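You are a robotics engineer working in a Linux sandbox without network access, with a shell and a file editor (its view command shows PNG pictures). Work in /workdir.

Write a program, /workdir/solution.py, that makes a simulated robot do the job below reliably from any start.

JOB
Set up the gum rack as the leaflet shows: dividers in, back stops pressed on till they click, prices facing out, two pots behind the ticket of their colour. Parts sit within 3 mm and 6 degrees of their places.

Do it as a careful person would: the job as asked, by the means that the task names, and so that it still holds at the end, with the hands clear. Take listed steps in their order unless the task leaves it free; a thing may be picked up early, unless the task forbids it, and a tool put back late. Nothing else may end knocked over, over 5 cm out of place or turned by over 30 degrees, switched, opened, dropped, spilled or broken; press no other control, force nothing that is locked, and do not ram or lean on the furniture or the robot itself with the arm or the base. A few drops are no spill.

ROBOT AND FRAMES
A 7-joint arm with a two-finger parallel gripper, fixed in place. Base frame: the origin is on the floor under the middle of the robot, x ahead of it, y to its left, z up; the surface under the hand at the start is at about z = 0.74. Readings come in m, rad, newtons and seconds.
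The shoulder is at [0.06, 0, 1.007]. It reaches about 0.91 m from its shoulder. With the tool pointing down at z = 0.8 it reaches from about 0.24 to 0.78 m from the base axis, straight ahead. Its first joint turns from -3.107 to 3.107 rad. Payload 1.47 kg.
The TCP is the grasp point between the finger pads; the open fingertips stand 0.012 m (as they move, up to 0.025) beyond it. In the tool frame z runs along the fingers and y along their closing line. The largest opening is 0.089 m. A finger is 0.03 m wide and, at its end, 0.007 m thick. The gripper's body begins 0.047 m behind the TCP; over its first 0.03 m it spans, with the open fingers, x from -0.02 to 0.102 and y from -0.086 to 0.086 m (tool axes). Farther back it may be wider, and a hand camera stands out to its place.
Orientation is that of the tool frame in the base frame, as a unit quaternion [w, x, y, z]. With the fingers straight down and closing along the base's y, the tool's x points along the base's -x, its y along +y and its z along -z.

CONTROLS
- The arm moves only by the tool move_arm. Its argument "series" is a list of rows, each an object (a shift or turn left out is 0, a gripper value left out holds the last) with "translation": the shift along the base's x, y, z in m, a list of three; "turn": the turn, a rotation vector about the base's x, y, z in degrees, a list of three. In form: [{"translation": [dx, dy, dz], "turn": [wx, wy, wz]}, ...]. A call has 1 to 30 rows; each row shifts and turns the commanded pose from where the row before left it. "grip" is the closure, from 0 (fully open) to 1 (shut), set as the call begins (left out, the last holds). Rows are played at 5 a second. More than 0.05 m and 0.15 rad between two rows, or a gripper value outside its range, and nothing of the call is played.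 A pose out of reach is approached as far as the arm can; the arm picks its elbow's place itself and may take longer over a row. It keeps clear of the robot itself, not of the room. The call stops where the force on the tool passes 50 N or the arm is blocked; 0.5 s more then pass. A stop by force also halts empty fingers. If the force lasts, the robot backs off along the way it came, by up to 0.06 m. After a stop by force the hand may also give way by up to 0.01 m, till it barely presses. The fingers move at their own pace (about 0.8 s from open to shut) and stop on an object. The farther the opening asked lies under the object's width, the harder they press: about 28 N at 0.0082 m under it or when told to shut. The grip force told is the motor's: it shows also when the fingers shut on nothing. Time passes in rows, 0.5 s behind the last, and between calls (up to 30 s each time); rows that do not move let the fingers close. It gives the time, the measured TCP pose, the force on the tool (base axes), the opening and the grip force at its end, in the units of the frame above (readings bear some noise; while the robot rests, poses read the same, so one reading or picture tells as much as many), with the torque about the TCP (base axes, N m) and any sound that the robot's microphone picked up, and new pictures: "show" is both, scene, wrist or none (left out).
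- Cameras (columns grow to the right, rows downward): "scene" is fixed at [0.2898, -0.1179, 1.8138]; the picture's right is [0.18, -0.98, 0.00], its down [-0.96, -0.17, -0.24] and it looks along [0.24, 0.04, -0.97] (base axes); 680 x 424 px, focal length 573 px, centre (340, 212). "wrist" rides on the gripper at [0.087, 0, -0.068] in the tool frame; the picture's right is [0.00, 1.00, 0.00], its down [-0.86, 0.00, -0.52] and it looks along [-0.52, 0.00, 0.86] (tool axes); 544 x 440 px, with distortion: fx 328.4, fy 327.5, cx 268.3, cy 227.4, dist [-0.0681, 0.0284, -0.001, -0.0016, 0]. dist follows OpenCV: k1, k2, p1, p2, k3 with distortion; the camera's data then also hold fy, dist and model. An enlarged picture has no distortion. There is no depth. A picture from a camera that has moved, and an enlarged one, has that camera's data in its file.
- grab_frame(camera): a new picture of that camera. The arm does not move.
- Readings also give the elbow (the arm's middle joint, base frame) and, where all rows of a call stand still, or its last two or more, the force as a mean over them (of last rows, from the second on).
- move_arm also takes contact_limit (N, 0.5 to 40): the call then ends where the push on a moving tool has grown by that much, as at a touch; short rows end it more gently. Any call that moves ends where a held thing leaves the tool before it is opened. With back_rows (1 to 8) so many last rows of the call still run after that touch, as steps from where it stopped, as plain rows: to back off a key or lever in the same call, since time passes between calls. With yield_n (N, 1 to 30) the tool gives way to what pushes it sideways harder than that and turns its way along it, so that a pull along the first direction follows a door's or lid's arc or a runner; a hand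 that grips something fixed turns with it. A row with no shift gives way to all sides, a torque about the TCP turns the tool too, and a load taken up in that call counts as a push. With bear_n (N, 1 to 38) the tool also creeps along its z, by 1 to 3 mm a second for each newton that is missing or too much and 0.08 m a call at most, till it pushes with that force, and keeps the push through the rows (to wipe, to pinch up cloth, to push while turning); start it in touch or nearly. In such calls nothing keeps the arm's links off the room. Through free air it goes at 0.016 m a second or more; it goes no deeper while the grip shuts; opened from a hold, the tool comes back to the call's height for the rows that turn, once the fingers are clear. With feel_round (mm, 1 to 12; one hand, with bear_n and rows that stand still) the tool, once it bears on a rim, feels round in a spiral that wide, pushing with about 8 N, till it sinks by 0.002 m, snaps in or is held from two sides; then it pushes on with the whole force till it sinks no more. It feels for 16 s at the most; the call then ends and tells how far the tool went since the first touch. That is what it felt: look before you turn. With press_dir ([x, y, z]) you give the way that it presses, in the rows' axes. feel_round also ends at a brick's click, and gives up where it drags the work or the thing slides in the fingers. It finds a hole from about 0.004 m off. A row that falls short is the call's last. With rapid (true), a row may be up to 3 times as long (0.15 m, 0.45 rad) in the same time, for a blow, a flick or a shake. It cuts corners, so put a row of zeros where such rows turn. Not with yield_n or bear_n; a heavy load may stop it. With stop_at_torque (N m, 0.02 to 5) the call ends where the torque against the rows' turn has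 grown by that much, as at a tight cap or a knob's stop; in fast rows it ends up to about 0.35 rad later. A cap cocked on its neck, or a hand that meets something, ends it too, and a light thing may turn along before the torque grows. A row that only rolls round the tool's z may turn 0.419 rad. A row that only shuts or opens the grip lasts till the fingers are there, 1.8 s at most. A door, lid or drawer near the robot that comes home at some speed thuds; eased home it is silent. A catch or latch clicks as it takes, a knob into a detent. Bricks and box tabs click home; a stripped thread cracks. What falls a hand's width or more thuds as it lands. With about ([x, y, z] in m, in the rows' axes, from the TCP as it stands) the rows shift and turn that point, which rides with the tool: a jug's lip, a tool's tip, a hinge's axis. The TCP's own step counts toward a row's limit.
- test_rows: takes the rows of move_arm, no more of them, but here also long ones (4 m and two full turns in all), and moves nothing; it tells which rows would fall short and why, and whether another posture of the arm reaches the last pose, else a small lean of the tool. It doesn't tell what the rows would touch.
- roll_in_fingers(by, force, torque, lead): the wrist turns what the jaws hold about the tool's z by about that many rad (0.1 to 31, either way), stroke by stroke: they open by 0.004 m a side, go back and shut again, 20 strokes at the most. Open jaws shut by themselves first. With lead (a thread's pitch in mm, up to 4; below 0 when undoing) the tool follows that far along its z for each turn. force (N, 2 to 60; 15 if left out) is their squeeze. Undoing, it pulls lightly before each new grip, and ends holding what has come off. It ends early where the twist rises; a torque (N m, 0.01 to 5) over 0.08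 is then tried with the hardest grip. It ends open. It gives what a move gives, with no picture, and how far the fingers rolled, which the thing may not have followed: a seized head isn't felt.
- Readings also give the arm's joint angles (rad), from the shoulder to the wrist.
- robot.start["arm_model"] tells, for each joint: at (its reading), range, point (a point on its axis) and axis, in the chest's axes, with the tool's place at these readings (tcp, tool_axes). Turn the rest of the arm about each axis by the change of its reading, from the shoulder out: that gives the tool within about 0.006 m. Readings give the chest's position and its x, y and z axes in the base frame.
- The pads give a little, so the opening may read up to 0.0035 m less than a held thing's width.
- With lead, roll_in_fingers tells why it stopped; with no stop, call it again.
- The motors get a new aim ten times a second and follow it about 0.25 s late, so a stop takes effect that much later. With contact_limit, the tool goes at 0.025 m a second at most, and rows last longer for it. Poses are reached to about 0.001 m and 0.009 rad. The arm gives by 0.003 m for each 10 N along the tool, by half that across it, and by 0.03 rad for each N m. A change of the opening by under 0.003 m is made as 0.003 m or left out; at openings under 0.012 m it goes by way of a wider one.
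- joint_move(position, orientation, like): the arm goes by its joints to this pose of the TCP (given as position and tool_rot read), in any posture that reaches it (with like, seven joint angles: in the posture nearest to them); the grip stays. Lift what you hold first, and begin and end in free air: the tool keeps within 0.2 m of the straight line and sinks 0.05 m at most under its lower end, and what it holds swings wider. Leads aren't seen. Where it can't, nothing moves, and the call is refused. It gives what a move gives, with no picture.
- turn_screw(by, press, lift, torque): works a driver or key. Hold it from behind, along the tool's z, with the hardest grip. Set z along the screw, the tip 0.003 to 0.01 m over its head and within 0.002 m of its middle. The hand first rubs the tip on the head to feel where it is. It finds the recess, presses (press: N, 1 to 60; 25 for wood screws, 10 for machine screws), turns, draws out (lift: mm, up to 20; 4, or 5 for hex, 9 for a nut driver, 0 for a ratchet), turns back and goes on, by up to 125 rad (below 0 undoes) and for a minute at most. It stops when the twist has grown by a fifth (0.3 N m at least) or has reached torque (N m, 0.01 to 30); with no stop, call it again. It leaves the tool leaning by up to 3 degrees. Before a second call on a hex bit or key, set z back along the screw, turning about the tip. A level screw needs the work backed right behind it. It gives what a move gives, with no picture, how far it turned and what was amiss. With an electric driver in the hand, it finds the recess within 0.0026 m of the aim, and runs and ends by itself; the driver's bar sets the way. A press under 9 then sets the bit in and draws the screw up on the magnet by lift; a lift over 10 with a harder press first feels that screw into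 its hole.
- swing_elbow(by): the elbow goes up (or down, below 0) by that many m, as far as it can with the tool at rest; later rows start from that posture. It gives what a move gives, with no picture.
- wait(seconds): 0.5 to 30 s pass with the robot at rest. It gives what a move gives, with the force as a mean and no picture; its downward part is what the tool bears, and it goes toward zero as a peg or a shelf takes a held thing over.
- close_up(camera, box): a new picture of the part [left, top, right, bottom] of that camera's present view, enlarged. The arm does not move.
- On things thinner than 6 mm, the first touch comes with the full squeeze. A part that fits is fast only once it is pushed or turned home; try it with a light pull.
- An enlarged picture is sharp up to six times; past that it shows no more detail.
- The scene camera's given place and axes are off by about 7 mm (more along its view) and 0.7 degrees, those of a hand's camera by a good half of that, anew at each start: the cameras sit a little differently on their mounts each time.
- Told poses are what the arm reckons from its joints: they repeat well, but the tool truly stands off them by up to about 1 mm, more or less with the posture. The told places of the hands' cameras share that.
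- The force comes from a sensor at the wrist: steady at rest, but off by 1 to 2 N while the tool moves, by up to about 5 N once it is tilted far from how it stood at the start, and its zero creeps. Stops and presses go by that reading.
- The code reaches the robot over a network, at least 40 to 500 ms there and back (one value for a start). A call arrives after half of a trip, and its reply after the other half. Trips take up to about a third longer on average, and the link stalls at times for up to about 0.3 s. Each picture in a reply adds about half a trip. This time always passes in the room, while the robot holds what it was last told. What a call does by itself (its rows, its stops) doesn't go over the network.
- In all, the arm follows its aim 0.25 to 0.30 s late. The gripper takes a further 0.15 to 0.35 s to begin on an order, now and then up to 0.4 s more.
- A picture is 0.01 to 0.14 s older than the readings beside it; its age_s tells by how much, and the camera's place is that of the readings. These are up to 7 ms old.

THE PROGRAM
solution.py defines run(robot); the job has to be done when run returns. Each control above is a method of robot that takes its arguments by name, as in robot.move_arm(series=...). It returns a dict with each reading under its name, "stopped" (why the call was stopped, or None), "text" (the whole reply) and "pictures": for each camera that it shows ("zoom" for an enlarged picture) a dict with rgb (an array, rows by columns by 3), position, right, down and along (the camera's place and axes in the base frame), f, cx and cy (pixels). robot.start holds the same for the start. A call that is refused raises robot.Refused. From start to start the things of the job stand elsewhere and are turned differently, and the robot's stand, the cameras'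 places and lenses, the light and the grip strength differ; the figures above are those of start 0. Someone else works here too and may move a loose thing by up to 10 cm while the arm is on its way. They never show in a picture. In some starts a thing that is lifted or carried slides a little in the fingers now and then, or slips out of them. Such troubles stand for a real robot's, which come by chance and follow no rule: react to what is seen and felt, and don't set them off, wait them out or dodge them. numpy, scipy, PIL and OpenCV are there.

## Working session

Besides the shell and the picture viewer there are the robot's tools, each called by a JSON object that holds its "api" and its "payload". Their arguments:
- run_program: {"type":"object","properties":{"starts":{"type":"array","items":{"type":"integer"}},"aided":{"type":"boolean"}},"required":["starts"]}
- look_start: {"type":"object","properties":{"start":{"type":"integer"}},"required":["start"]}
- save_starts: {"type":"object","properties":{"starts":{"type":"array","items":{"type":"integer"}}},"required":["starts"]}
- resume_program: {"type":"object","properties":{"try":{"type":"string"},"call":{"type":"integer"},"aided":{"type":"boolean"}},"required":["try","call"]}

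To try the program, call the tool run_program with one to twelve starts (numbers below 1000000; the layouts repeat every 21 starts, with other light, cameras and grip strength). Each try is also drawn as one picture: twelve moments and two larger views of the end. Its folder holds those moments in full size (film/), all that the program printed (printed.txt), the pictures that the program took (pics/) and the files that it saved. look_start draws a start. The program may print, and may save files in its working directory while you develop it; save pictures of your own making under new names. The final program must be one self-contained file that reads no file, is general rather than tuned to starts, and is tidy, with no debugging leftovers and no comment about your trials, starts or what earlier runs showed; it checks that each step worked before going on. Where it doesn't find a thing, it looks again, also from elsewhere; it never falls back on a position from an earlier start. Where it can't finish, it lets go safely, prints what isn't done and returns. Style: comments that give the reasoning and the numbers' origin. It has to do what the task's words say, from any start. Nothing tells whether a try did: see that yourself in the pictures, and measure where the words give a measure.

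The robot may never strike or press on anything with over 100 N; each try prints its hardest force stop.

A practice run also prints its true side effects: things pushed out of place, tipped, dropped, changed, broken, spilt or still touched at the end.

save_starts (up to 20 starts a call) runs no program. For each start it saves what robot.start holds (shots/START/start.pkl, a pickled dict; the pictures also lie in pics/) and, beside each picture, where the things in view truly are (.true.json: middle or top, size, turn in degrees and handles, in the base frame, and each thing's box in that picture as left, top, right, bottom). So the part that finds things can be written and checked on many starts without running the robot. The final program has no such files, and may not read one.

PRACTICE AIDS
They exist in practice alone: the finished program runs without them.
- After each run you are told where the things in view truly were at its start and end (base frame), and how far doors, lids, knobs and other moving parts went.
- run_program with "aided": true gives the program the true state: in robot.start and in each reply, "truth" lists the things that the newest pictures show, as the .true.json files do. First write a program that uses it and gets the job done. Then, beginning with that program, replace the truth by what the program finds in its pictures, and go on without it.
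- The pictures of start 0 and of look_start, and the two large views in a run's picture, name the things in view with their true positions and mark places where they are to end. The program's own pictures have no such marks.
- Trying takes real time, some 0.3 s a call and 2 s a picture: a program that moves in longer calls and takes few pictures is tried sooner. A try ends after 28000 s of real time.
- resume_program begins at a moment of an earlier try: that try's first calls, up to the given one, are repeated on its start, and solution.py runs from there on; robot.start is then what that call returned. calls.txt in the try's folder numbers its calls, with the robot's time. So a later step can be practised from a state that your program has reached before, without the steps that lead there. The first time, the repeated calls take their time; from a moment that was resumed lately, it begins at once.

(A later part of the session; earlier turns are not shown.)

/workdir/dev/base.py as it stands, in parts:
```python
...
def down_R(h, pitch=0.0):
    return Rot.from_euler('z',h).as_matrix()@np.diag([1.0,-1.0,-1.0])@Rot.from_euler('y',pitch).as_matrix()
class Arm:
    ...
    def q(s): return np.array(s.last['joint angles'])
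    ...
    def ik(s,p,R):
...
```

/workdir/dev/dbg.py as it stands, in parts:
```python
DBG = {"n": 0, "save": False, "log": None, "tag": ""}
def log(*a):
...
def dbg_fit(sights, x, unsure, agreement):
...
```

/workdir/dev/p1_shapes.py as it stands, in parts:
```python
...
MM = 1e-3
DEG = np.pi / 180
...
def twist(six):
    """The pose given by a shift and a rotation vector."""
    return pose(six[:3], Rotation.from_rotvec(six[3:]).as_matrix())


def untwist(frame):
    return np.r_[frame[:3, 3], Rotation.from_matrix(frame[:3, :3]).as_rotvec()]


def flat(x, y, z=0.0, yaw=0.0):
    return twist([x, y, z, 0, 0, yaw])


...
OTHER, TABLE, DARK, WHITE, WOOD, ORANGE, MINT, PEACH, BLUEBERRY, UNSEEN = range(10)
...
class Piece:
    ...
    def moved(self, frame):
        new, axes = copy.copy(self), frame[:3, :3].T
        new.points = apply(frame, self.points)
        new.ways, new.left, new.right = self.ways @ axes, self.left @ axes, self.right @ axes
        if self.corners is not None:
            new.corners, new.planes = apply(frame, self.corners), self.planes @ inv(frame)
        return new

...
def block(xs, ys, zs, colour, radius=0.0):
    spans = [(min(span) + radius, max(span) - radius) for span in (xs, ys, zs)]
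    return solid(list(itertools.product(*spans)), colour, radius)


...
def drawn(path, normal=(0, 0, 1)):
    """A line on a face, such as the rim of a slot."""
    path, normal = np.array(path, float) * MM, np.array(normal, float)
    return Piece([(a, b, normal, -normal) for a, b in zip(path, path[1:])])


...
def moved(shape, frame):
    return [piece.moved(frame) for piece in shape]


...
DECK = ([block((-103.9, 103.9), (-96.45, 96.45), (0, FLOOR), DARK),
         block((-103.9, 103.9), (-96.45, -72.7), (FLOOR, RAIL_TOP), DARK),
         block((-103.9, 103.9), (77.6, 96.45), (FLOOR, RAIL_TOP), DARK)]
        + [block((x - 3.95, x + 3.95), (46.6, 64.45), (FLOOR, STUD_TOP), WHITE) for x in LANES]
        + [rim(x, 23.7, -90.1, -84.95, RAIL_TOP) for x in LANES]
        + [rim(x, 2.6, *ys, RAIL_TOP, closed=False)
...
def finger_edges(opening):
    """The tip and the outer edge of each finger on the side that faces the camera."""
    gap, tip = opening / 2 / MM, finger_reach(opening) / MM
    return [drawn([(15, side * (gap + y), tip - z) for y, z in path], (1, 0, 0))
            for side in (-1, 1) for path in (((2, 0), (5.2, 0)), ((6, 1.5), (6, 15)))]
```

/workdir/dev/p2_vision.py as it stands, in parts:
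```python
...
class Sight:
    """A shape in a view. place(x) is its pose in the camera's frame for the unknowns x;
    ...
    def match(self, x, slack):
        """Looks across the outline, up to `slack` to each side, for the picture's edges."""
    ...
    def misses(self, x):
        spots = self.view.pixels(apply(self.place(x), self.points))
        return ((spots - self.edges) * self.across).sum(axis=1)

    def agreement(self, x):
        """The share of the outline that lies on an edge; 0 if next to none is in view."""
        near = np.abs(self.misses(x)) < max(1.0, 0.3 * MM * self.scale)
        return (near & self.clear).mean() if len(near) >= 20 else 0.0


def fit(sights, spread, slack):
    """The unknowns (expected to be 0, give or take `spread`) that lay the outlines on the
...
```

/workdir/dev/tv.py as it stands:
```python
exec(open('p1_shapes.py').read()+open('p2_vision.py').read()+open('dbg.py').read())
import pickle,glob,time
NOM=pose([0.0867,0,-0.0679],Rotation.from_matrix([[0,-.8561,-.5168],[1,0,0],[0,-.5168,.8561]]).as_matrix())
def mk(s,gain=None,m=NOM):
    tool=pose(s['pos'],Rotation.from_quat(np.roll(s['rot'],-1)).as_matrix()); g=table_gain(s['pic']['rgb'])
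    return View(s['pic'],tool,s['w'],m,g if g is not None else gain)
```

```bash
cd /workdir/dev; export OMP_NUM_THREADS=1 OPENBLAS_NUM_THREADS=1; cat > t2.py <<'E'
exec(open('tv.py').read())
import sys
def calibrate(views, fviews, deck, mount):
    sights=[]
    for i,view in enumerate(views):
        def place(x,view=view,i=i):
            return inv(flat(*x[12+3*i:15+3*i])@view.tool@mount@twist(x[:6]))@deck@twist(x[6:12])
        sights.append(Sight(view,DECK,place,moved(view.in_hand,inv(deck)@view.tool)))
    for view in fviews:
        sights.append(Sight(view,finger_edges(view.opening),lambda x: inv(mount@twist(x[:6]))))
    sp=[4*MM]*3+[.007]*3+[.01,.01,.01,.001,.001,.05]+[.3*MM]*(3*len(views))
    x,u=fit(sights,sp,8*MM)
    dbg_fit(sights,x,u,0)
    return x,u,[s.agreement(x) for s in sights]
for f in sorted(glob.glob('../runs/007*/S.pkl')):
    S,TR=pickle.load(open(f,'rb')); V=[mk(S[k],np.ones(3)) for k in ('deck0','deck1','deck2')]
    F=[mk(S[k],np.ones(3)) for k in ('closed','open')]
    d=[t for k,t in TR.items() if k[0]=='lane deck'][0]
    deck=flat(*d['centre'][:2],.74,d['yaw']*DEG)
    for fv in ([],F):
        DBG['save']=bool(fv) and f[17:19] in('21','22'); DBG['tag']='../pics/cal'+f[17:19]
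        x,u,ag=calibrate(V,fv,deck,NOM)
        log(f[17:19],x[:6]*1e3,u[:6]*1e3,'deck',x[6:12]*1e3,np.array(ag),d['centre'][2])
E
python3 t2.py; ls ../pics | grep cal
```

```text
21 [2.33 0.45 -2.78 4.45 4.52 2.14] [0.75 1.12 1.97 0.90 2.81 4.90] deck [0.23 0.10 1.08 -0.01 0.08 -4.45] [0.95 0.95 0.90] 0.75
   fit 2 [2.33 -0.13 -1.38 4.76 4.52 2.09] sd [0.20 0.14 0.34 0.88 1.23 2.55] agree 0 [556, 638, 526, 22, 22]
21 [2.33 -0.13 -1.38 4.76 4.52 2.09] [0.20 0.14 0.34 0.88 1.23 2.55] deck [0.30 0.12 -0.46 -0.08 0.06 -4.42] [0.96 0.95 0.90 1.00 0.18] 0.75
22 [2.54 -3.02 1.50 -0.99 -1.76 -5.73] [0.76 1.13 2.01 0.86 2.84 5.07] deck [1.32 -0.31 -0.83 1.45 -1.20 -4.38] [0.93 0.95 0.98] 0.75
   fit 4 [2.66 -2.21 0.59 -0.18 -2.32 -3.97] sd [0.20 0.14 0.31 0.85 1.25 2.71] agree 0 [597, 624, 517, 22, 22]
22 [2.66 -2.21 0.59 -0.18 -2.32 -3.97] [0.20 0.14 0.31 0.85 1.25 2.71] deck [1.27 -0.30 0.27 1.33 -1.25 -6.23] [0.93 0.96 0.98 1.00 0.23] 0.75
23 [1.73 0.33 -12.63 -5.26 15.73 -14.88] [0.77 1.13 1.97 1.12 2.79 5.17] deck [0.02 -1.55 7.03 -0.01 -0.38 14.54] [0.91 0.53 0.92] 0.75
23 [-2.46 -3.75 -6.01 -6.87 29.81 -34.87] [0.24 0.52 0.90 0.97 1.31 3.09] deck [0.37 -1.21 -0.37 -0.43 -0.71 38.41] [0.84 0.50 0.92 0.41 0.41] 0.75
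25 [-1.86 0.28 -7.56 -0.74 2.32 -4.57] [0.78 1.11 1.95 1.04 2.87 5.02] deck [-0.08 0.41 1.30 0.88 -0.29 -10.11] [0.96 0.86 0.96] 0.75
25 [-2.37 -0.28 -6.07 -0.20 3.92 -6.09] [0.21 0.16 0.36 1.00 1.27 2.83] deck [-0.13 0.33 -0.34 0.95 -0.50 -8.12] [0.96 0.86 0.96 1.00 0.18] 0.75
26 [1.17 -0.23 0.52 8.30 2.04 -4.33] [0.74 1.11 1.97 0.89 2.79 4.97] deck [0.69 0.77 -2.86 0.01 -0.25 9.24] [0.96 0.90 0.94] 0.75
26 [0.98 1.12 -1.47 8.93 2.58 -4.65] [0.21 0.14 0.36 0.88 1.30 2.78] deck [0.58 0.80 -0.56 0.16 -0.32 9.71] [0.96 0.90 0.95 1.00 0.18] 0.75
28 [-1.01 0.27 -5.64 4.80 3.00 4.66] [0.78 1.13 2.00 0.94 2.88 5.05] deck [-0.17 -0.72 -1.60 0.06 0.11 -3.07] [0.95 0.95 0.95] 0.75
28 [-1.40 0.98 -6.54 5.28 4.21 3.28] [0.20 0.15 0.36 0.91 1.24 2.65] deck [-0.21 -0.75 -0.53 0.05 -0.01 -1.33] [0.94 0.94 0.94 1.00 0.18] 0.75
29 [3.27 2.69 -4.11 -2.15 -4.88 -5.46] [0.75 1.10 1.93 1.05 2.83 4.90] deck [0.10 -0.28 0.76 0.83 -0.80 -3.18] [0.93 0.94 0.95] 0.75
29 [2.97 2.57 -3.39 -1.48 -3.74 -7.34] [0.20 0.16 0.37 1.02 1.23 2.56] deck [0.07 -0.25 -0.01 0.69 -0.83 -0.99] [0.93 0.94 0.95 1.00 0.18] 0.75
30 [1.57 3.14 0.32 4.83 -1.71 -5.41] [0.73 1.09 1.93 0.88 2.79 4.98] deck [-0.08 0.73 1.99 0.47 0.46 4.70] [0.96 0.89 0.97] 0.75
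30 [1.06 2.12 2.52 5.12 0.02 -7.94] [0.19 0.13 0.33 0.84 1.19 2.47] deck [0.03 0.72 -0.45 0.45 0.43 7.68] [0.96 0.89 0.97 1.00 0.23] 0.75
31 [-2.57 3.92 3.65 9.71 0.88 1.85] [0.69 1.11 1.98 0.88 2.67 4.96] deck [0.47 -0.35 3.24 -0.02 0.35 -8.43] [0.96 0.98 1.00] 0.75
31 [-3.45 2.60 6.40 9.97 4.01 -3.42] [0.17 0.13 0.35 0.86 1.17 2.48] deck [0.51 -0.21 0.16 0.04 0.20 -2.33] [0.95 0.98 1.00 1.00 0.18] 0.75
cal21fit002.jpg
cal22fit004.jpg
```

```bash
cd /workdir/dev; export OMP_NUM_THREADS=1 OPENBLAS_NUM_THREADS=1; sed -i "s/in('21','22')/in('21','23')/" t2.py; python3 t2.py >/dev/null; python3 - <<'E'
import cv2,numpy as np,glob
fs=sorted(glob.glob('../pics/cal2[13]*'))
print(fs)
out=[]
for f in fs:
    im=cv2.imread(f); w=im.shape[1]//5
    ts=[im[:,i*w:(i+1)*w] for i in range(5)]+[im[:,:w]*0]
    out.append(np.vstack([np.hstack(ts[:3]),np.hstack(ts[3:])]))
cv2.imwrite('../pics/a.png',out[-1])
E
```

```text
['../pics/cal21fit002.jpg', '../pics/cal23fit006.jpg']
```

View /workdir/pics/a.png

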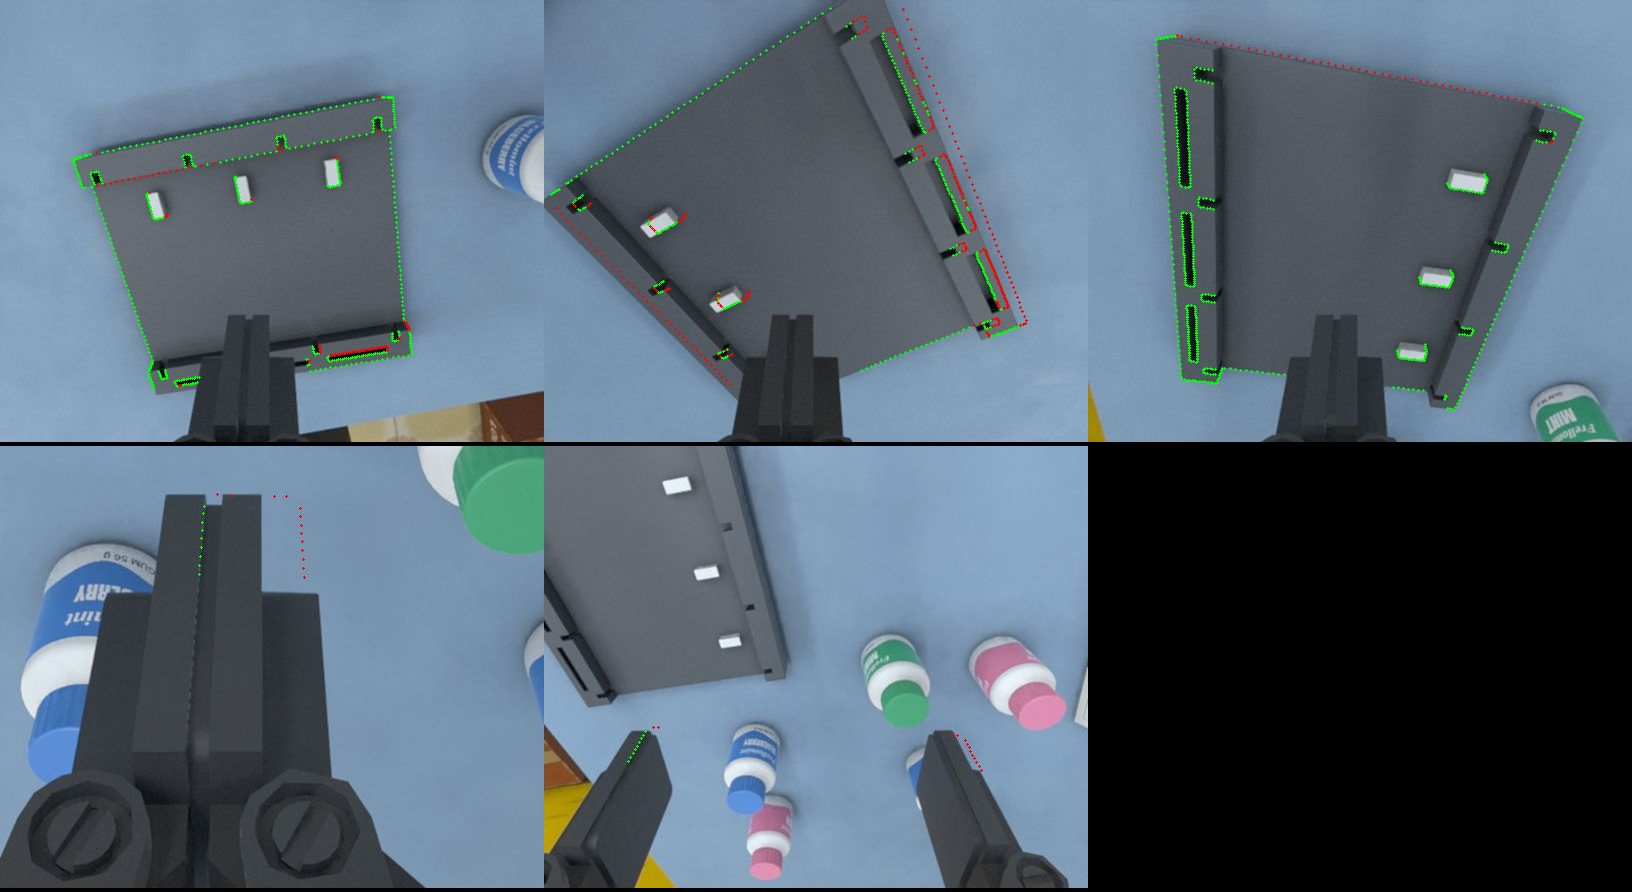

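```bash
cd /workdir/dev; export OMP_NUM_THREADS=1 OPENBLAS_NUM_THREADS=1; cat > t2.py <<'E'
exec(open('tv.py').read())
import sys
def FT(rx=12.5,ry=11.7,rz=6.0): return [block((-15,15),(-6,6),(-10,23.4),DARK), block((-rx,rx),(-ry,ry),(-10,rz),DARK)]
def calibrate(views, fview, deck, mount, shape):
    tips=Sight(fview,shape,lambda x: inv(mount@twist(x[:6])))
    x0,u=fit([tips],[4*MM]*3+[1e-4]*3,8*MM); a0=tips.agreement(x0)
    mount=mount@twist(x0)
    tips=Sight(fview,shape,lambda x: inv(mount@twist(x[:6])))
    sights=[tips]
    for i,view in enumerate(views):
        def place(x,view=view,i=i):
            return inv(flat(*x[12+3*i:15+3*i])@view.tool@mount@twist(x[:6]))@deck@twist(x[6:12])
        sights.append(Sight(view,DECK,place,moved(view.in_hand,inv(deck)@view.tool)))
    sp=[2*MM]*3+[.007]*3+[.01,.01,.01,.001,.001,.05]+[.3*MM]*(3*len(views))
    x,u=fit(sights,sp,4*MM)
    dbg_fit(sights,x,u,0)
    return mount@twist(x[:6]),x,u,[a0]+[s.agreement(x) for s in sights]
M={}
for f in sorted(glob.glob('../runs/007*/S.pkl')):
    S,TR=pickle.load(open(f,'rb')); V=[mk(S[k],np.ones(3)) for k in ('deck0','deck1','deck2')]
    F=mk(S['closed'],np.ones(3))
    d=[t for k,t in TR.items() if k[0]=='lane deck'][0]
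    deck=flat(*d['centre'][:2],.74,d['yaw']*DEG)
    DBG['save']=f[17:19] in('21','23'); DBG['tag']='../pics/cal'+f[17:19]
    m,x,u,ag=calibrate(V,F,deck,NOM,FT()[:1]); M[f]=m
    log(f[17:19],untwist(inv(NOM)@m)*1e3,u[:6]*1e3,'deck',x[6:12]*1e3,np.array(ag))
    best=[]
    for rx in (11,12,13,14,15):
        # root fit for given rx
        F.camera=F.tool@m
        def mis(p):
            s=Sight(F,FT(rx,*p),lambda x: inv(m)); s.match(np.zeros(6),1*MM); k=(np.abs(s.points[:,1])>7*MM)&s.clear&(s.points[:,2]>-8*MM)
            return np.median(np.abs(s.misses(0)[k]))
        r=min((mis((ry,rz)),ry,rz) for ry in np.arange(10.5,13,.25) for rz in np.arange(3,9,.5))
        best.append((rx,*np.round(r,2).tolist()))
    print(best)
E
python3 t2.py
```

```text
   fit 1 [0.93 -1.91 -3.17 -7.79 -8.77 -12.66] sd [0.32 0.48 0.54 2.48 1.45 3.33] agree 0 [100, 582, 649, 562]
21 [-0.08 -7.58 -35.38 -7.79 -8.77 -12.67] [0.32 0.48 0.54 2.48 1.45 3.33] deck [1.49 -0.15 3.24 -0.62 0.54 -3.65] [0.40 0.36 0.31 0.13 0.13]
[(11, nan, 10.5, 3.0), (12, nan, 10.5, 3.0), (13, nan, 10.5, 3.0), (14, 0.72, 12.5, 4.0), (15, 0.71, 11.5, 3.0)]
22 [2.69 -1.96 1.27 1.33 -2.71 -1.04] [0.17 0.13 0.27 0.84 1.11 2.21] deck [1.30 -0.29 -0.37 1.17 -1.26 -9.11] [0.85 0.78 0.93 0.96 0.97]
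[(11, 0.12, 12.5, 3.5), (12, 1.23, 12.25, 5.5), (13, 0.48, 12.25, 4.5), (14, 0.79, 11.75, 7.5), (15, 0.26, 12.0, 3.5)]
   fit 3 [-0.16 -0.17 -0.18 -1.09 2.92 3.25] sd [0.16 0.17 0.23 1.17 1.16 2.50] agree 0 [78, 568, 518, 573]
23 [0.57 -1.17 6.35 -1.09 2.92 3.25] [0.16 0.17 0.23 1.17 1.16 2.50] deck [-2.02 -0.35 0.19 1.62 0.15 -8.70] [0.67 0.68 0.32 0.35 0.40]
[(11, 0.08, 11.25, 6.0), (12, 0.89, 11.0, 5.0), (13, 0.69, 11.0, 8.0), (14, 0.15, 10.75, 3.0), (15, 1.08, 12.75, 8.0)]
25 [-2.33 -0.04 -5.35 1.44 3.77 -1.46] [0.19 0.15 0.32 0.99 1.22 2.74] deck [-0.16 0.26 -0.96 0.60 -0.56 -12.33] [0.64 0.57 0.95 0.90 0.98]
[(11, nan, 10.5, 3.0), (12, nan, 10.5, 3.0), (13, nan, 10.5, 3.0), (14, nan, 10.5, 3.0), (15, 0.97, 11.5, 6.0)]
26 [0.79 1.27 -0.87 9.96 3.10 -4.18] [0.17 0.13 0.29 0.86 1.13 2.33] deck [0.61 0.80 -1.14 0.41 -0.40 9.40] [0.76 0.69 0.96 0.90 0.95]
[(11, 0.14, 10.75, 4.0), (12, 0.23, 12.25, 5.0), (13, 0.51, 10.5, 8.0), (14, 0.67, 12.0, 8.5), (15, 0.42, 11.75, 3.5)]
28 [-1.46 1.21 -5.76 6.76 4.33 3.18] [0.18 0.14 0.25 0.88 1.14 2.37] deck [-0.17 -0.73 -1.28 -0.16 -0.19 -1.23] [0.64 0.60 0.94 0.95 0.94]
[(11, nan, 10.5, 3.0), (12, nan, 10.5, 3.0), (13, nan, 10.5, 3.0), (14, nan, 10.5, 3.0), (15, nan, 10.5, 3.0)]
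29 [-2.38 -4.65 -22.79 -22.16 3.37 -20.21] [0.21 0.34 0.27 1.58 1.18 2.15] deck [-0.44 1.25 6.89 -0.22 -0.01 25.75] [0.47 0.55 0.22 0.36 0.27]
[(11, 0.21, 10.5, 3.0), (12, 0.64, 12.5, 6.0), (13, 0.59, 12.25, 4.0), (14, 0.4, 12.25, 4.0), (15, 0.62, 12.0, 3.0)]
30 [1.14 2.34 3.45 6.64 -0.87 -3.41] [0.17 0.12 0.27 0.83 1.16 2.43] deck [0.07 0.76 -1.35 0.86 0.01 3.01] [0.76 0.68 0.96 0.88 0.98]
[(11, 0.69, 12.25, 4.5), (12, 0.86, 12.25, 7.0), (13, 0.23, 12.0, 6.0), (14, 1.0, 11.75, 7.0), (15, 0.81, 11.75, 3.0)]
31 [-0.50 -6.69 -48.87 -2.78 -6.01 -8.41] [0.39 0.59 0.47 2.36 1.70 4.27] deck [-0.53 -1.51 -0.87 -0.07 0.26 -3.95] [0.25 0.42 0.16 0.29 0.36]
[(11, 0.02, 12.0, 5.5), (12, 0.09, 11.75, 8.5), (13, 0.53, 11.75, 4.5), (14, nan, 10.5, 3.0), (15, 0.0, 11.5, 7.0)]
numpy/_core/fromnumeric.py:3860: RuntimeWarning: Mean of empty slice.
  return _methods._mean(a, axis=axis, dtype=dtype,
numpy/_core/_methods.py:144: RuntimeWarning: invalid value encountered in scalar divide
  ret = ret.dtype.type(ret / rcount)
```

```bash
cd /workdir/dev; export OMP_NUM_THREADS=1 OPENBLAS_NUM_THREADS=1; cat > t2.py <<'E'
exec(open('tv.py').read())
import sys
TIPS=[drawn([(15,side*y,z) for y,z in path],(1,0,0)) for side in(-1,1) for path in (((1.5,23.4),(5.6,23.4)),((6,22.4),(6,9)))]
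def find_tips(view,mount):
    res=[]
    for dx,dy in itertools.product(np.arange(-8,9,4)*MM,repeat=2):
        start=mount@flat(dx,dy)
        s=Sight(view,TIPS,lambda x: inv(start@flat(*x)))
        x,_=fit([s],[3*MM]*3,2.5*MM)
        m=start@flat(*x)
        res.append((s.agreement(x)-norm(m[:3,3]-mount[:3,3]),m))
    res.sort(key=lambda r:-r[0])
    return res
def calibrate(views, fview, deck, mount):
    t=time.time();r=find_tips(fview,mount); a0,mount=r[0]; print([round(a,2) for a,_ in r[:12]],round(time.time()-t,1))
    tips=Sight(fview,TIPS,lambda x: inv(mount@twist(x[:6])))
    sights=[tips]
    for i,view in enumerate(views):
        def place(x,view=view,i=i):
            return inv(flat(*x[12+3*i:15+3*i])@view.tool@mount@twist(x[:6]))@deck@twist(x[6:12])
        sights.append(Sight(view,DECK,place,moved(view.in_hand,inv(deck)@view.tool)))
    sp=[2*MM]*3+[.007]*3+[.01,.01,.01,.001,.001,.05]+[.3*MM]*(3*len(views))
    x,u=fit(sights,sp,4*MM)
    dbg_fit(sights,x,u,0)
    return mount@twist(x[:6]),x,u,[a0]+[s.agreement(x) for s in sights]
M={}
for f in sorted(glob.glob('../runs/007*/S.pkl')):
    S,TR=pickle.load(open(f,'rb')); V=[mk(S[k],np.ones(3)) for k in ('deck0','deck1','deck2')]
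    F=mk(S['closed'],np.ones(3))
    d=[t for k,t in TR.items() if k[0]=='lane deck'][0]
    deck=flat(*d['centre'][:2],.74,d['yaw']*DEG)
    DBG['save']=f[17:19] in('23',); DBG['tag']='../pics/cal'+f[17:19]
    m,x,u,ag=calibrate(V,F,deck,NOM); M[f]=m
    log(f[17:19],untwist(inv(NOM)@m)*1e3,u[:6]*1e3,'deck',x[6:12]*1e3,np.array(ag))
E
python3 t2.py
```

```text
[np.float64(1.0), np.float64(1.0), np.float64(1.0), np.float64(0.75), np.float64(0.74), np.float64(0.59), np.float64(0.5), np.float64(0.5), np.float64(0.49), np.float64(0.49), np.float64(0.47), np.float64(0.45)] 0.2
21 [2.35 -0.15 -1.33 4.78 4.46 2.13] [0.23 0.14 0.35 0.88 1.41 3.15] deck [0.30 0.12 -0.51 -0.10 0.07 -4.48] [1.00 1.00 0.96 0.95 0.90]
[np.float64(1.0), np.float64(1.0), np.float64(1.0), np.float64(1.0), np.float64(1.0), np.float64(0.7), np.float64(0.7), np.float64(0.68), np.float64(0.49), np.float64(0.45), np.float64(0.45), np.float64(0.45)] 0.2
22 [2.58 -2.25 0.64 -0.30 -1.95 -5.26] [0.23 0.14 0.33 0.85 1.38 3.16] deck [1.27 -0.30 0.20 1.36 -1.30 -4.89] [1.00 1.00 0.93 0.95 0.98]
[np.float64(0.99), np.float64(0.99), np.float64(0.99), np.float64(0.99), np.float64(0.99), np.float64(0.99), np.float64(0.79), np.float64(0.45), np.float64(0.45), np.float64(0.45), np.float64(0.39), np.float64(0.39)] 0.1
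   fit 3 [-0.37 -0.98 -2.72 -4.88 4.94 0.70] sd [0.25 0.16 0.35 0.93 1.40 3.23] agree 0 [20, 560, 533, 603]
23 [6.19 -3.53 -7.19 -4.88 4.94 0.70] [0.25 0.16 0.35 0.93 1.40 3.23] deck [-0.01 0.71 0.33 0.10 -0.33 -4.01] [0.99 1.00 0.95 0.98 0.94]
[np.float64(1.0), np.float64(1.0), np.float64(1.0), np.float64(1.0), np.float64(1.0), np.float64(1.0), np.float64(0.89), np.float64(0.8), np.float64(0.8), np.float64(0.8), np.float64(0.8), np.float64(0.74)] 0.2
25 [-2.42 -0.31 -6.06 -0.27 4.20 -7.05] [0.24 0.16 0.36 1.00 1.41 3.36] deck [-0.13 0.33 -0.36 0.94 -0.42 -7.10] [1.00 1.00 0.96 0.86 0.95]
[np.float64(1.0), np.float64(1.0), np.float64(0.89), np.float64(0.79), np.float64(0.79), np.float64(0.7), np.float64(0.69), np.float64(0.69), np.float64(0.64), np.float64(0.58), np.float64(0.55), np.float64(0.54)] 0.2
26 [0.96 1.09 -1.38 8.93 2.79 -5.41] [0.23 0.14 0.36 0.88 1.40 3.10] deck [0.58 0.79 -0.64 0.10 -0.33 10.50] [1.00 1.00 0.96 0.90 0.95]
[np.float64(1.0), np.float64(1.0), np.float64(0.89), np.float64(0.89), np.float64(0.89), np.float64(0.84), np.float64(0.8), np.float64(0.8), np.float64(0.79), np.float64(0.79), np.float64(0.74), np.float64(0.64)] 0.1
28 [-1.45 0.96 -6.49 5.27 4.47 2.47] [0.23 0.15 0.36 0.91 1.40 3.20] deck [-0.21 -0.75 -0.59 0.00 0.01 -0.48] [1.00 1.00 0.94 0.95 0.94]
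[np.float64(1.0), np.float64(1.0), np.float64(1.0), np.float64(0.94), np.float64(0.94), np.float64(0.88), np.float64(0.83), np.float64(0.79), np.float64(0.59), np.float64(0.54), np.float64(0.45), np.float64(0.45)] 0.1
29 [3.06 2.55 -3.35 -1.48 -4.13 -6.39] [0.23 0.16 0.37 1.01 1.41 3.15] deck [0.06 -0.26 -0.06 0.66 -0.82 -2.01] [1.00 1.00 0.93 0.94 0.95]
[np.float64(0.99), np.float64(0.99), np.float64(0.99), np.float64(0.74), np.float64(0.64), np.float64(0.59), np.float64(0.59), np.float64(0.49), np.float64(0.49), np.float64(0.49), np.float64(0.45), np.float64(0.45)] 0.2
30 [1.11 2.09 2.61 5.11 -0.15 -7.71] [0.22 0.13 0.35 0.86 1.39 3.16] deck [0.03 0.72 -0.54 0.44 0.44 7.41] [0.99 1.00 0.96 0.89 0.97]
[np.float64(0.99), np.float64(0.99), np.float64(0.5), np.float64(0.49), np.float64(0.49), np.float64(0.49), np.float64(0.49), np.float64(0.45), np.float64(0.45), np.float64(0.44), np.float64(0.44), np.float64(0.4)] 0.2
31 [-3.36 2.59 6.50 10.02 3.65 -2.59] [0.20 0.13 0.36 0.86 1.35 3.15] deck [0.51 -0.21 0.06 0.05 0.25 -3.25] [0.99 1.00 0.95 0.98 1.00]
```

```bash
cd /workdir/dev; export OMP_NUM_THREADS=1 OPENBLAS_NUM_THREADS=1; ls ../shots/0 ../shots/0/pics; python3 - <<'E'
import pickle,json,glob,numpy as np
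exec(open('base.py').read())
class R: pass
for s in range(11):
    r=R(); r.start=pickle.load(open(f'../shots/{s}/start.pkl','rb')); a=Arm(r)
    if s==0:
        m=r.start['arm_model']
        for k in m: print(k,np.round(m[k],3).tolist())
        for z in (0.78,0.82,0.9,0.95,1.0):
            for lean in (0,10,20):
                rr=[x for x in np.arange(.6,.95,.005) if a.ik(np.array([.06+x,0,z]),down_R(0,np.radians(lean)))[1]<1e-3]
                print(z,lean,round(max(rr),3),end=' | ')
            print()
    t=json.load(open(f'../shots/{s}/pics/000_scene.true.json'))
    t=t if isinstance(t,list) else list(t.values())[0]
    c=np.array(r.start['chest position'])
    print(s,c,sorted([(round(float(np.hypot(q['centre'][0]-.06,q['centre'][1])),2),q['name'][-6:]) for q in t])[-4:],[round(float(np.hypot(q['centre'][0]-.06,q['centre'][1])),2) for q in t if 'deck' in q['name']])
E
```

```text
../shots/0:
pics
start.pkl

../shots/0/pics:
000_scene.json
000_scene.png
000_scene.true.json
000_wrist.json
000_wrist.png
000_wrist.true.json
at [-0.987, -0.315, 0.003, 2.279, 0.001, 1.181, 2.157]
range [[-3.054, 3.054], [-2.025, 2.059], [-3.054, 3.054], [-0.052, 3.159], [-3.054, 3.054], [-1.658, 3.107], [-3.054, 3.054]]
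point [[0.06, 0.0, 0.0], [0.06, 0.0, 0.0], [0.01, 0.076, 0.279], [0.038, 0.034, 0.295], [0.229, -0.254, 0.235], [0.229, -0.254, 0.235], [0.271, -0.317, 0.138]]
axis [[0.0, 0.0, 1.0], [0.834, 0.551, 0.0], [-0.171, 0.259, 0.951], [0.833, 0.553, -0.001], [0.511, -0.77, -0.383], [0.833, 0.553, 0.0], [-0.001, 0.002, -1.0]]Traceback (most recent call last):
  File "<stdin>", line 8, in <module>
    return _wrapfunc(a, 'round', decimals=decimals, out=out)
    return _wrapit(obj, method, *args, **kwds)
    result = getattr(arr, method)(*args, **kwds)
numpy._core._exceptions._UFuncOutputCastingError: Cannot cast ufunc 'multiply' output from dtype('float64') to dtype('bool') with casting rule 'same_kind'
```

```bash
cd /workdir/dev; export OMP_NUM_THREADS=1 OPENBLAS_NUM_THREADS=1; python3 - <<'E'
import pickle,json,glob,numpy as np
exec(open('base.py').read())
class R: pass
for s in range(11):
    r=R(); r.start=pickle.load(open(f'../shots/{s}/start.pkl','rb')); a=Arm(r)
    if s==0:
        m=r.start['arm_model']
        print({k:m[k] for k in m if k not in('at','range','point','axis')})
        for z in (0.78,0.82,0.9,0.95,1.0):
            for lean in (0,10,20):
                rr=[x for x in np.arange(.6,.95,.005) if a.ik(np.array([.06+x,0,z]),down_R(0,np.radians(lean)))[1]<1e-3]
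                print(z,lean,round(max(rr),3),end=' | ')
            print()
    t=json.load(open(f'../shots/{s}/pics/000_scene.true.json'))
    t=t if isinstance(t,list) else list(t.values())[0]
    c=np.array(r.start['chest position'])
    print(s,c,sorted([(round(float(np.hypot(q['centre'][0]-.06,q['centre'][1])),2),q['name'][-6:]) for q in t])[-4:],[round(float(np.hypot(q['centre'][0]-.06,q['centre'][1])),2) for q in t if 'deck' in q['name']])
E
```

```text
{'slides': [False, False, False, False, False, False, False], 'tcp': [0.2706, -0.317, -0.0116], 'tool_axes': [[-1.0, 0.0003, 0.0014], [0.0004, 1.0, 0.002], [-0.0014, 0.002, -1.0]]}
0.78 0 0.725 | 0.78 10 0.765 | 0.78 20 0.805 | 
0.82 0 0.72 | 0.82 10 0.765 | 0.82 20 0.805 | 
0.9 0 0.71 | 0.9 10 0.755 | 0.9 20 0.795 | 
0.95 0 0.695 | 0.95 10 0.74 | 0.95 20 0.785 | 
1.0 0 0.675 | 1.0 10 0.725 | 1.0 20 0.77 | Traceback (most recent call last):
  File "<stdin>", line 17, in <module>
TypeError: 'float' object is not iterable
```

```bash
cd /workdir/dev; export OMP_NUM_THREADS=1 OPENBLAS_NUM_THREADS=1; head -c 700 ../shots/0/pics/000_scene.true.json; python3 - <<'E'
import pickle,json,glob,numpy as np
for s in range(11):
    st=pickle.load(open(f'../shots/{s}/start.pkl','rb'))
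    t=json.load(open(f'../shots/{s}/pics/000_scene.true.json'))
    t=[v for v in t.values() if isinstance(v,list)][0]
    c=np.array(st['chest position'])
    print(s,c,sorted([(round(float(np.hypot(q['centre'][0]-.06,q['centre'][1])),3),q['name'][-6:]) for q in t])[-5:],[round(float(np.hypot(q['centre'][0]-.06,q['centre'][1])),2) for q in t if 'deck' in q['name']])
E
```

```text
{"time_s": 0.0, "things": [{"name": "lane deck", "centre": [0.49, -0.055, 0.752], "size": [0.208, 0.193, 0.025], "yaw": -19.0, "tilt": 0, "foot_top_z": [0.74, 0.765], "box": [257, 164, 399, 307]}, {"name": "lane divider", "centre": [0.587, 0.215, 0.772], "size": [0.004, 0.166, 0.044], "yaw": -92.0, "tilt": 0, "foot_top_z": [0.75, 0.794], "box": [187, 119, 215, 203]}, {"name": "lane divider", "centre": [0.586, 0.181, 0.772], "size": [0.004, 0.166, 0.044], "yaw": -92.0, "tilt": 0, "foot_top_z": [0.75, 0.794], "box": [205, 122, 232, 206]}, {"name": "lane divider", "centre": [0.585, 0.147, 0.772], "size": [0.004, 0.166, 0.044], "yaw": -92.0, "tilt": 0, "foot_top_z": [0.75, 0.794], "box": [222, 10 [-2.000e-04 -1.000e-04  1.007e+00] [(0.626, 'ticket'), (0.648, 'um pot'), (0.669, 'ticket'), (0.752, 'k stop'), (0.785, 'um pot')] [0.43]
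1 [1.0000e-04 0.0000e+00 1.0069e+00] [(0.634, 'um pot'), (0.664, 'um pot'), (0.695, 'um pot'), (0.761, 'um pot'), (0.804, 'k stop')] [0.41]
2 [-1.000e-04  0.000e+00  1.007e+00] [(0.648, 'ivider'), (0.676, 'um pot'), (0.685, 'um pot'), (0.756, 'k stop'), (0.779, 'um pot')] [0.37]
3 [-1.0000e-04  1.0000e-04  1.0069e+00] [(0.686, 'um pot'), (0.688, 'ticket'), (0.707, 'um pot'), (0.727, 'ticket'), (0.811, 'k stop')] [0.48]
4 [1.000e-04 2.000e-04 1.007e+00] [(0.671, 'um pot'), (0.673, 'um pot'), (0.676, 'um pot'), (0.709, 'um pot'), (0.716, 'k stop')] [0.47]
5 [-1.000e-04 -1.000e-04  1.007e+00] [(0.604, 'ivider'), (0.662, 'um pot'), (0.669, 'um pot'), (0.731, 'k stop'), (0.765, 'um pot')] [0.48]
6 [1.000e-04 2.000e-04 1.007e+00] [(0.605, 'um pot'), (0.646, 'ticket'), (0.665, 'um pot'), (0.785, 'um pot'), (0.811, 'k stop')] [0.57]
7 [-1.000e-04  1.000e-04  1.007e+00] [(0.603, 'um pot'), (0.63, 'um pot'), (0.724, 'k stop'), (0.73, 'um pot'), (0.795, 'um pot')] [0.45]
8 [-1.0000e-04  2.0000e-04  1.0069e+00] [(0.649, 'ticket'), (0.684, 'um pot'), (0.692, 'ticket'), (0.734, 'k stop'), (0.76, 'um pot')] [0.38]
9 [0.0000e+00 1.0000e-04 1.0071e+00] [(0.668, 'ticket'), (0.713, 'ticket'), (0.714, 'um pot'), (0.717, 'k stop'), (0.794, 'k stop')] [0.58]
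10 [-0.     0.     1.007] [(0.66, 'um pot'), (0.686, 'ticket'), (0.716, 'um pot'), (0.735, 'um pot'), (0.737, 'k stop')] [0.38]
```

```bash
cd /workdir; export OMP_NUM_THREADS=1 OPENBLAS_NUM_THREADS=1; python3 - <<'E'
import pickle,cv2,numpy as np
S=pickle.load(open('runs/005_start3/S.pkl','rb'))
S=S[0] if isinstance(S,tuple) else S
print(list(S))
ks=[k for k in S if 'tick' in k or 'div' in k][:6]
ims=[cv2.resize(S[k]['pic']['rgb'][:,:,::-1],(544,440)) for k in ks]
while len(ims)%3: ims.append(ims[0]*0)
cv2.imwrite('pics/a.png',np.vstack([np.hstack(ims[i:i+3]) for i in range(0,len(ims),3)]))
E
```

```text
['deck0', 'deck0z', 'deck1', 'deck1z', 'deck2', 'deck2z', 'deck3', 'deck3z', 'tick0', 'tick1', 'tick2', 'tick3', 'tick4', 'div0', 'div1', 'div2', 'pot0', 'pot1', 'leaf0', 'leaf1', 'leaf2', 'grip0', 'grip0.5', 'grip0.75', 'grip1']
```

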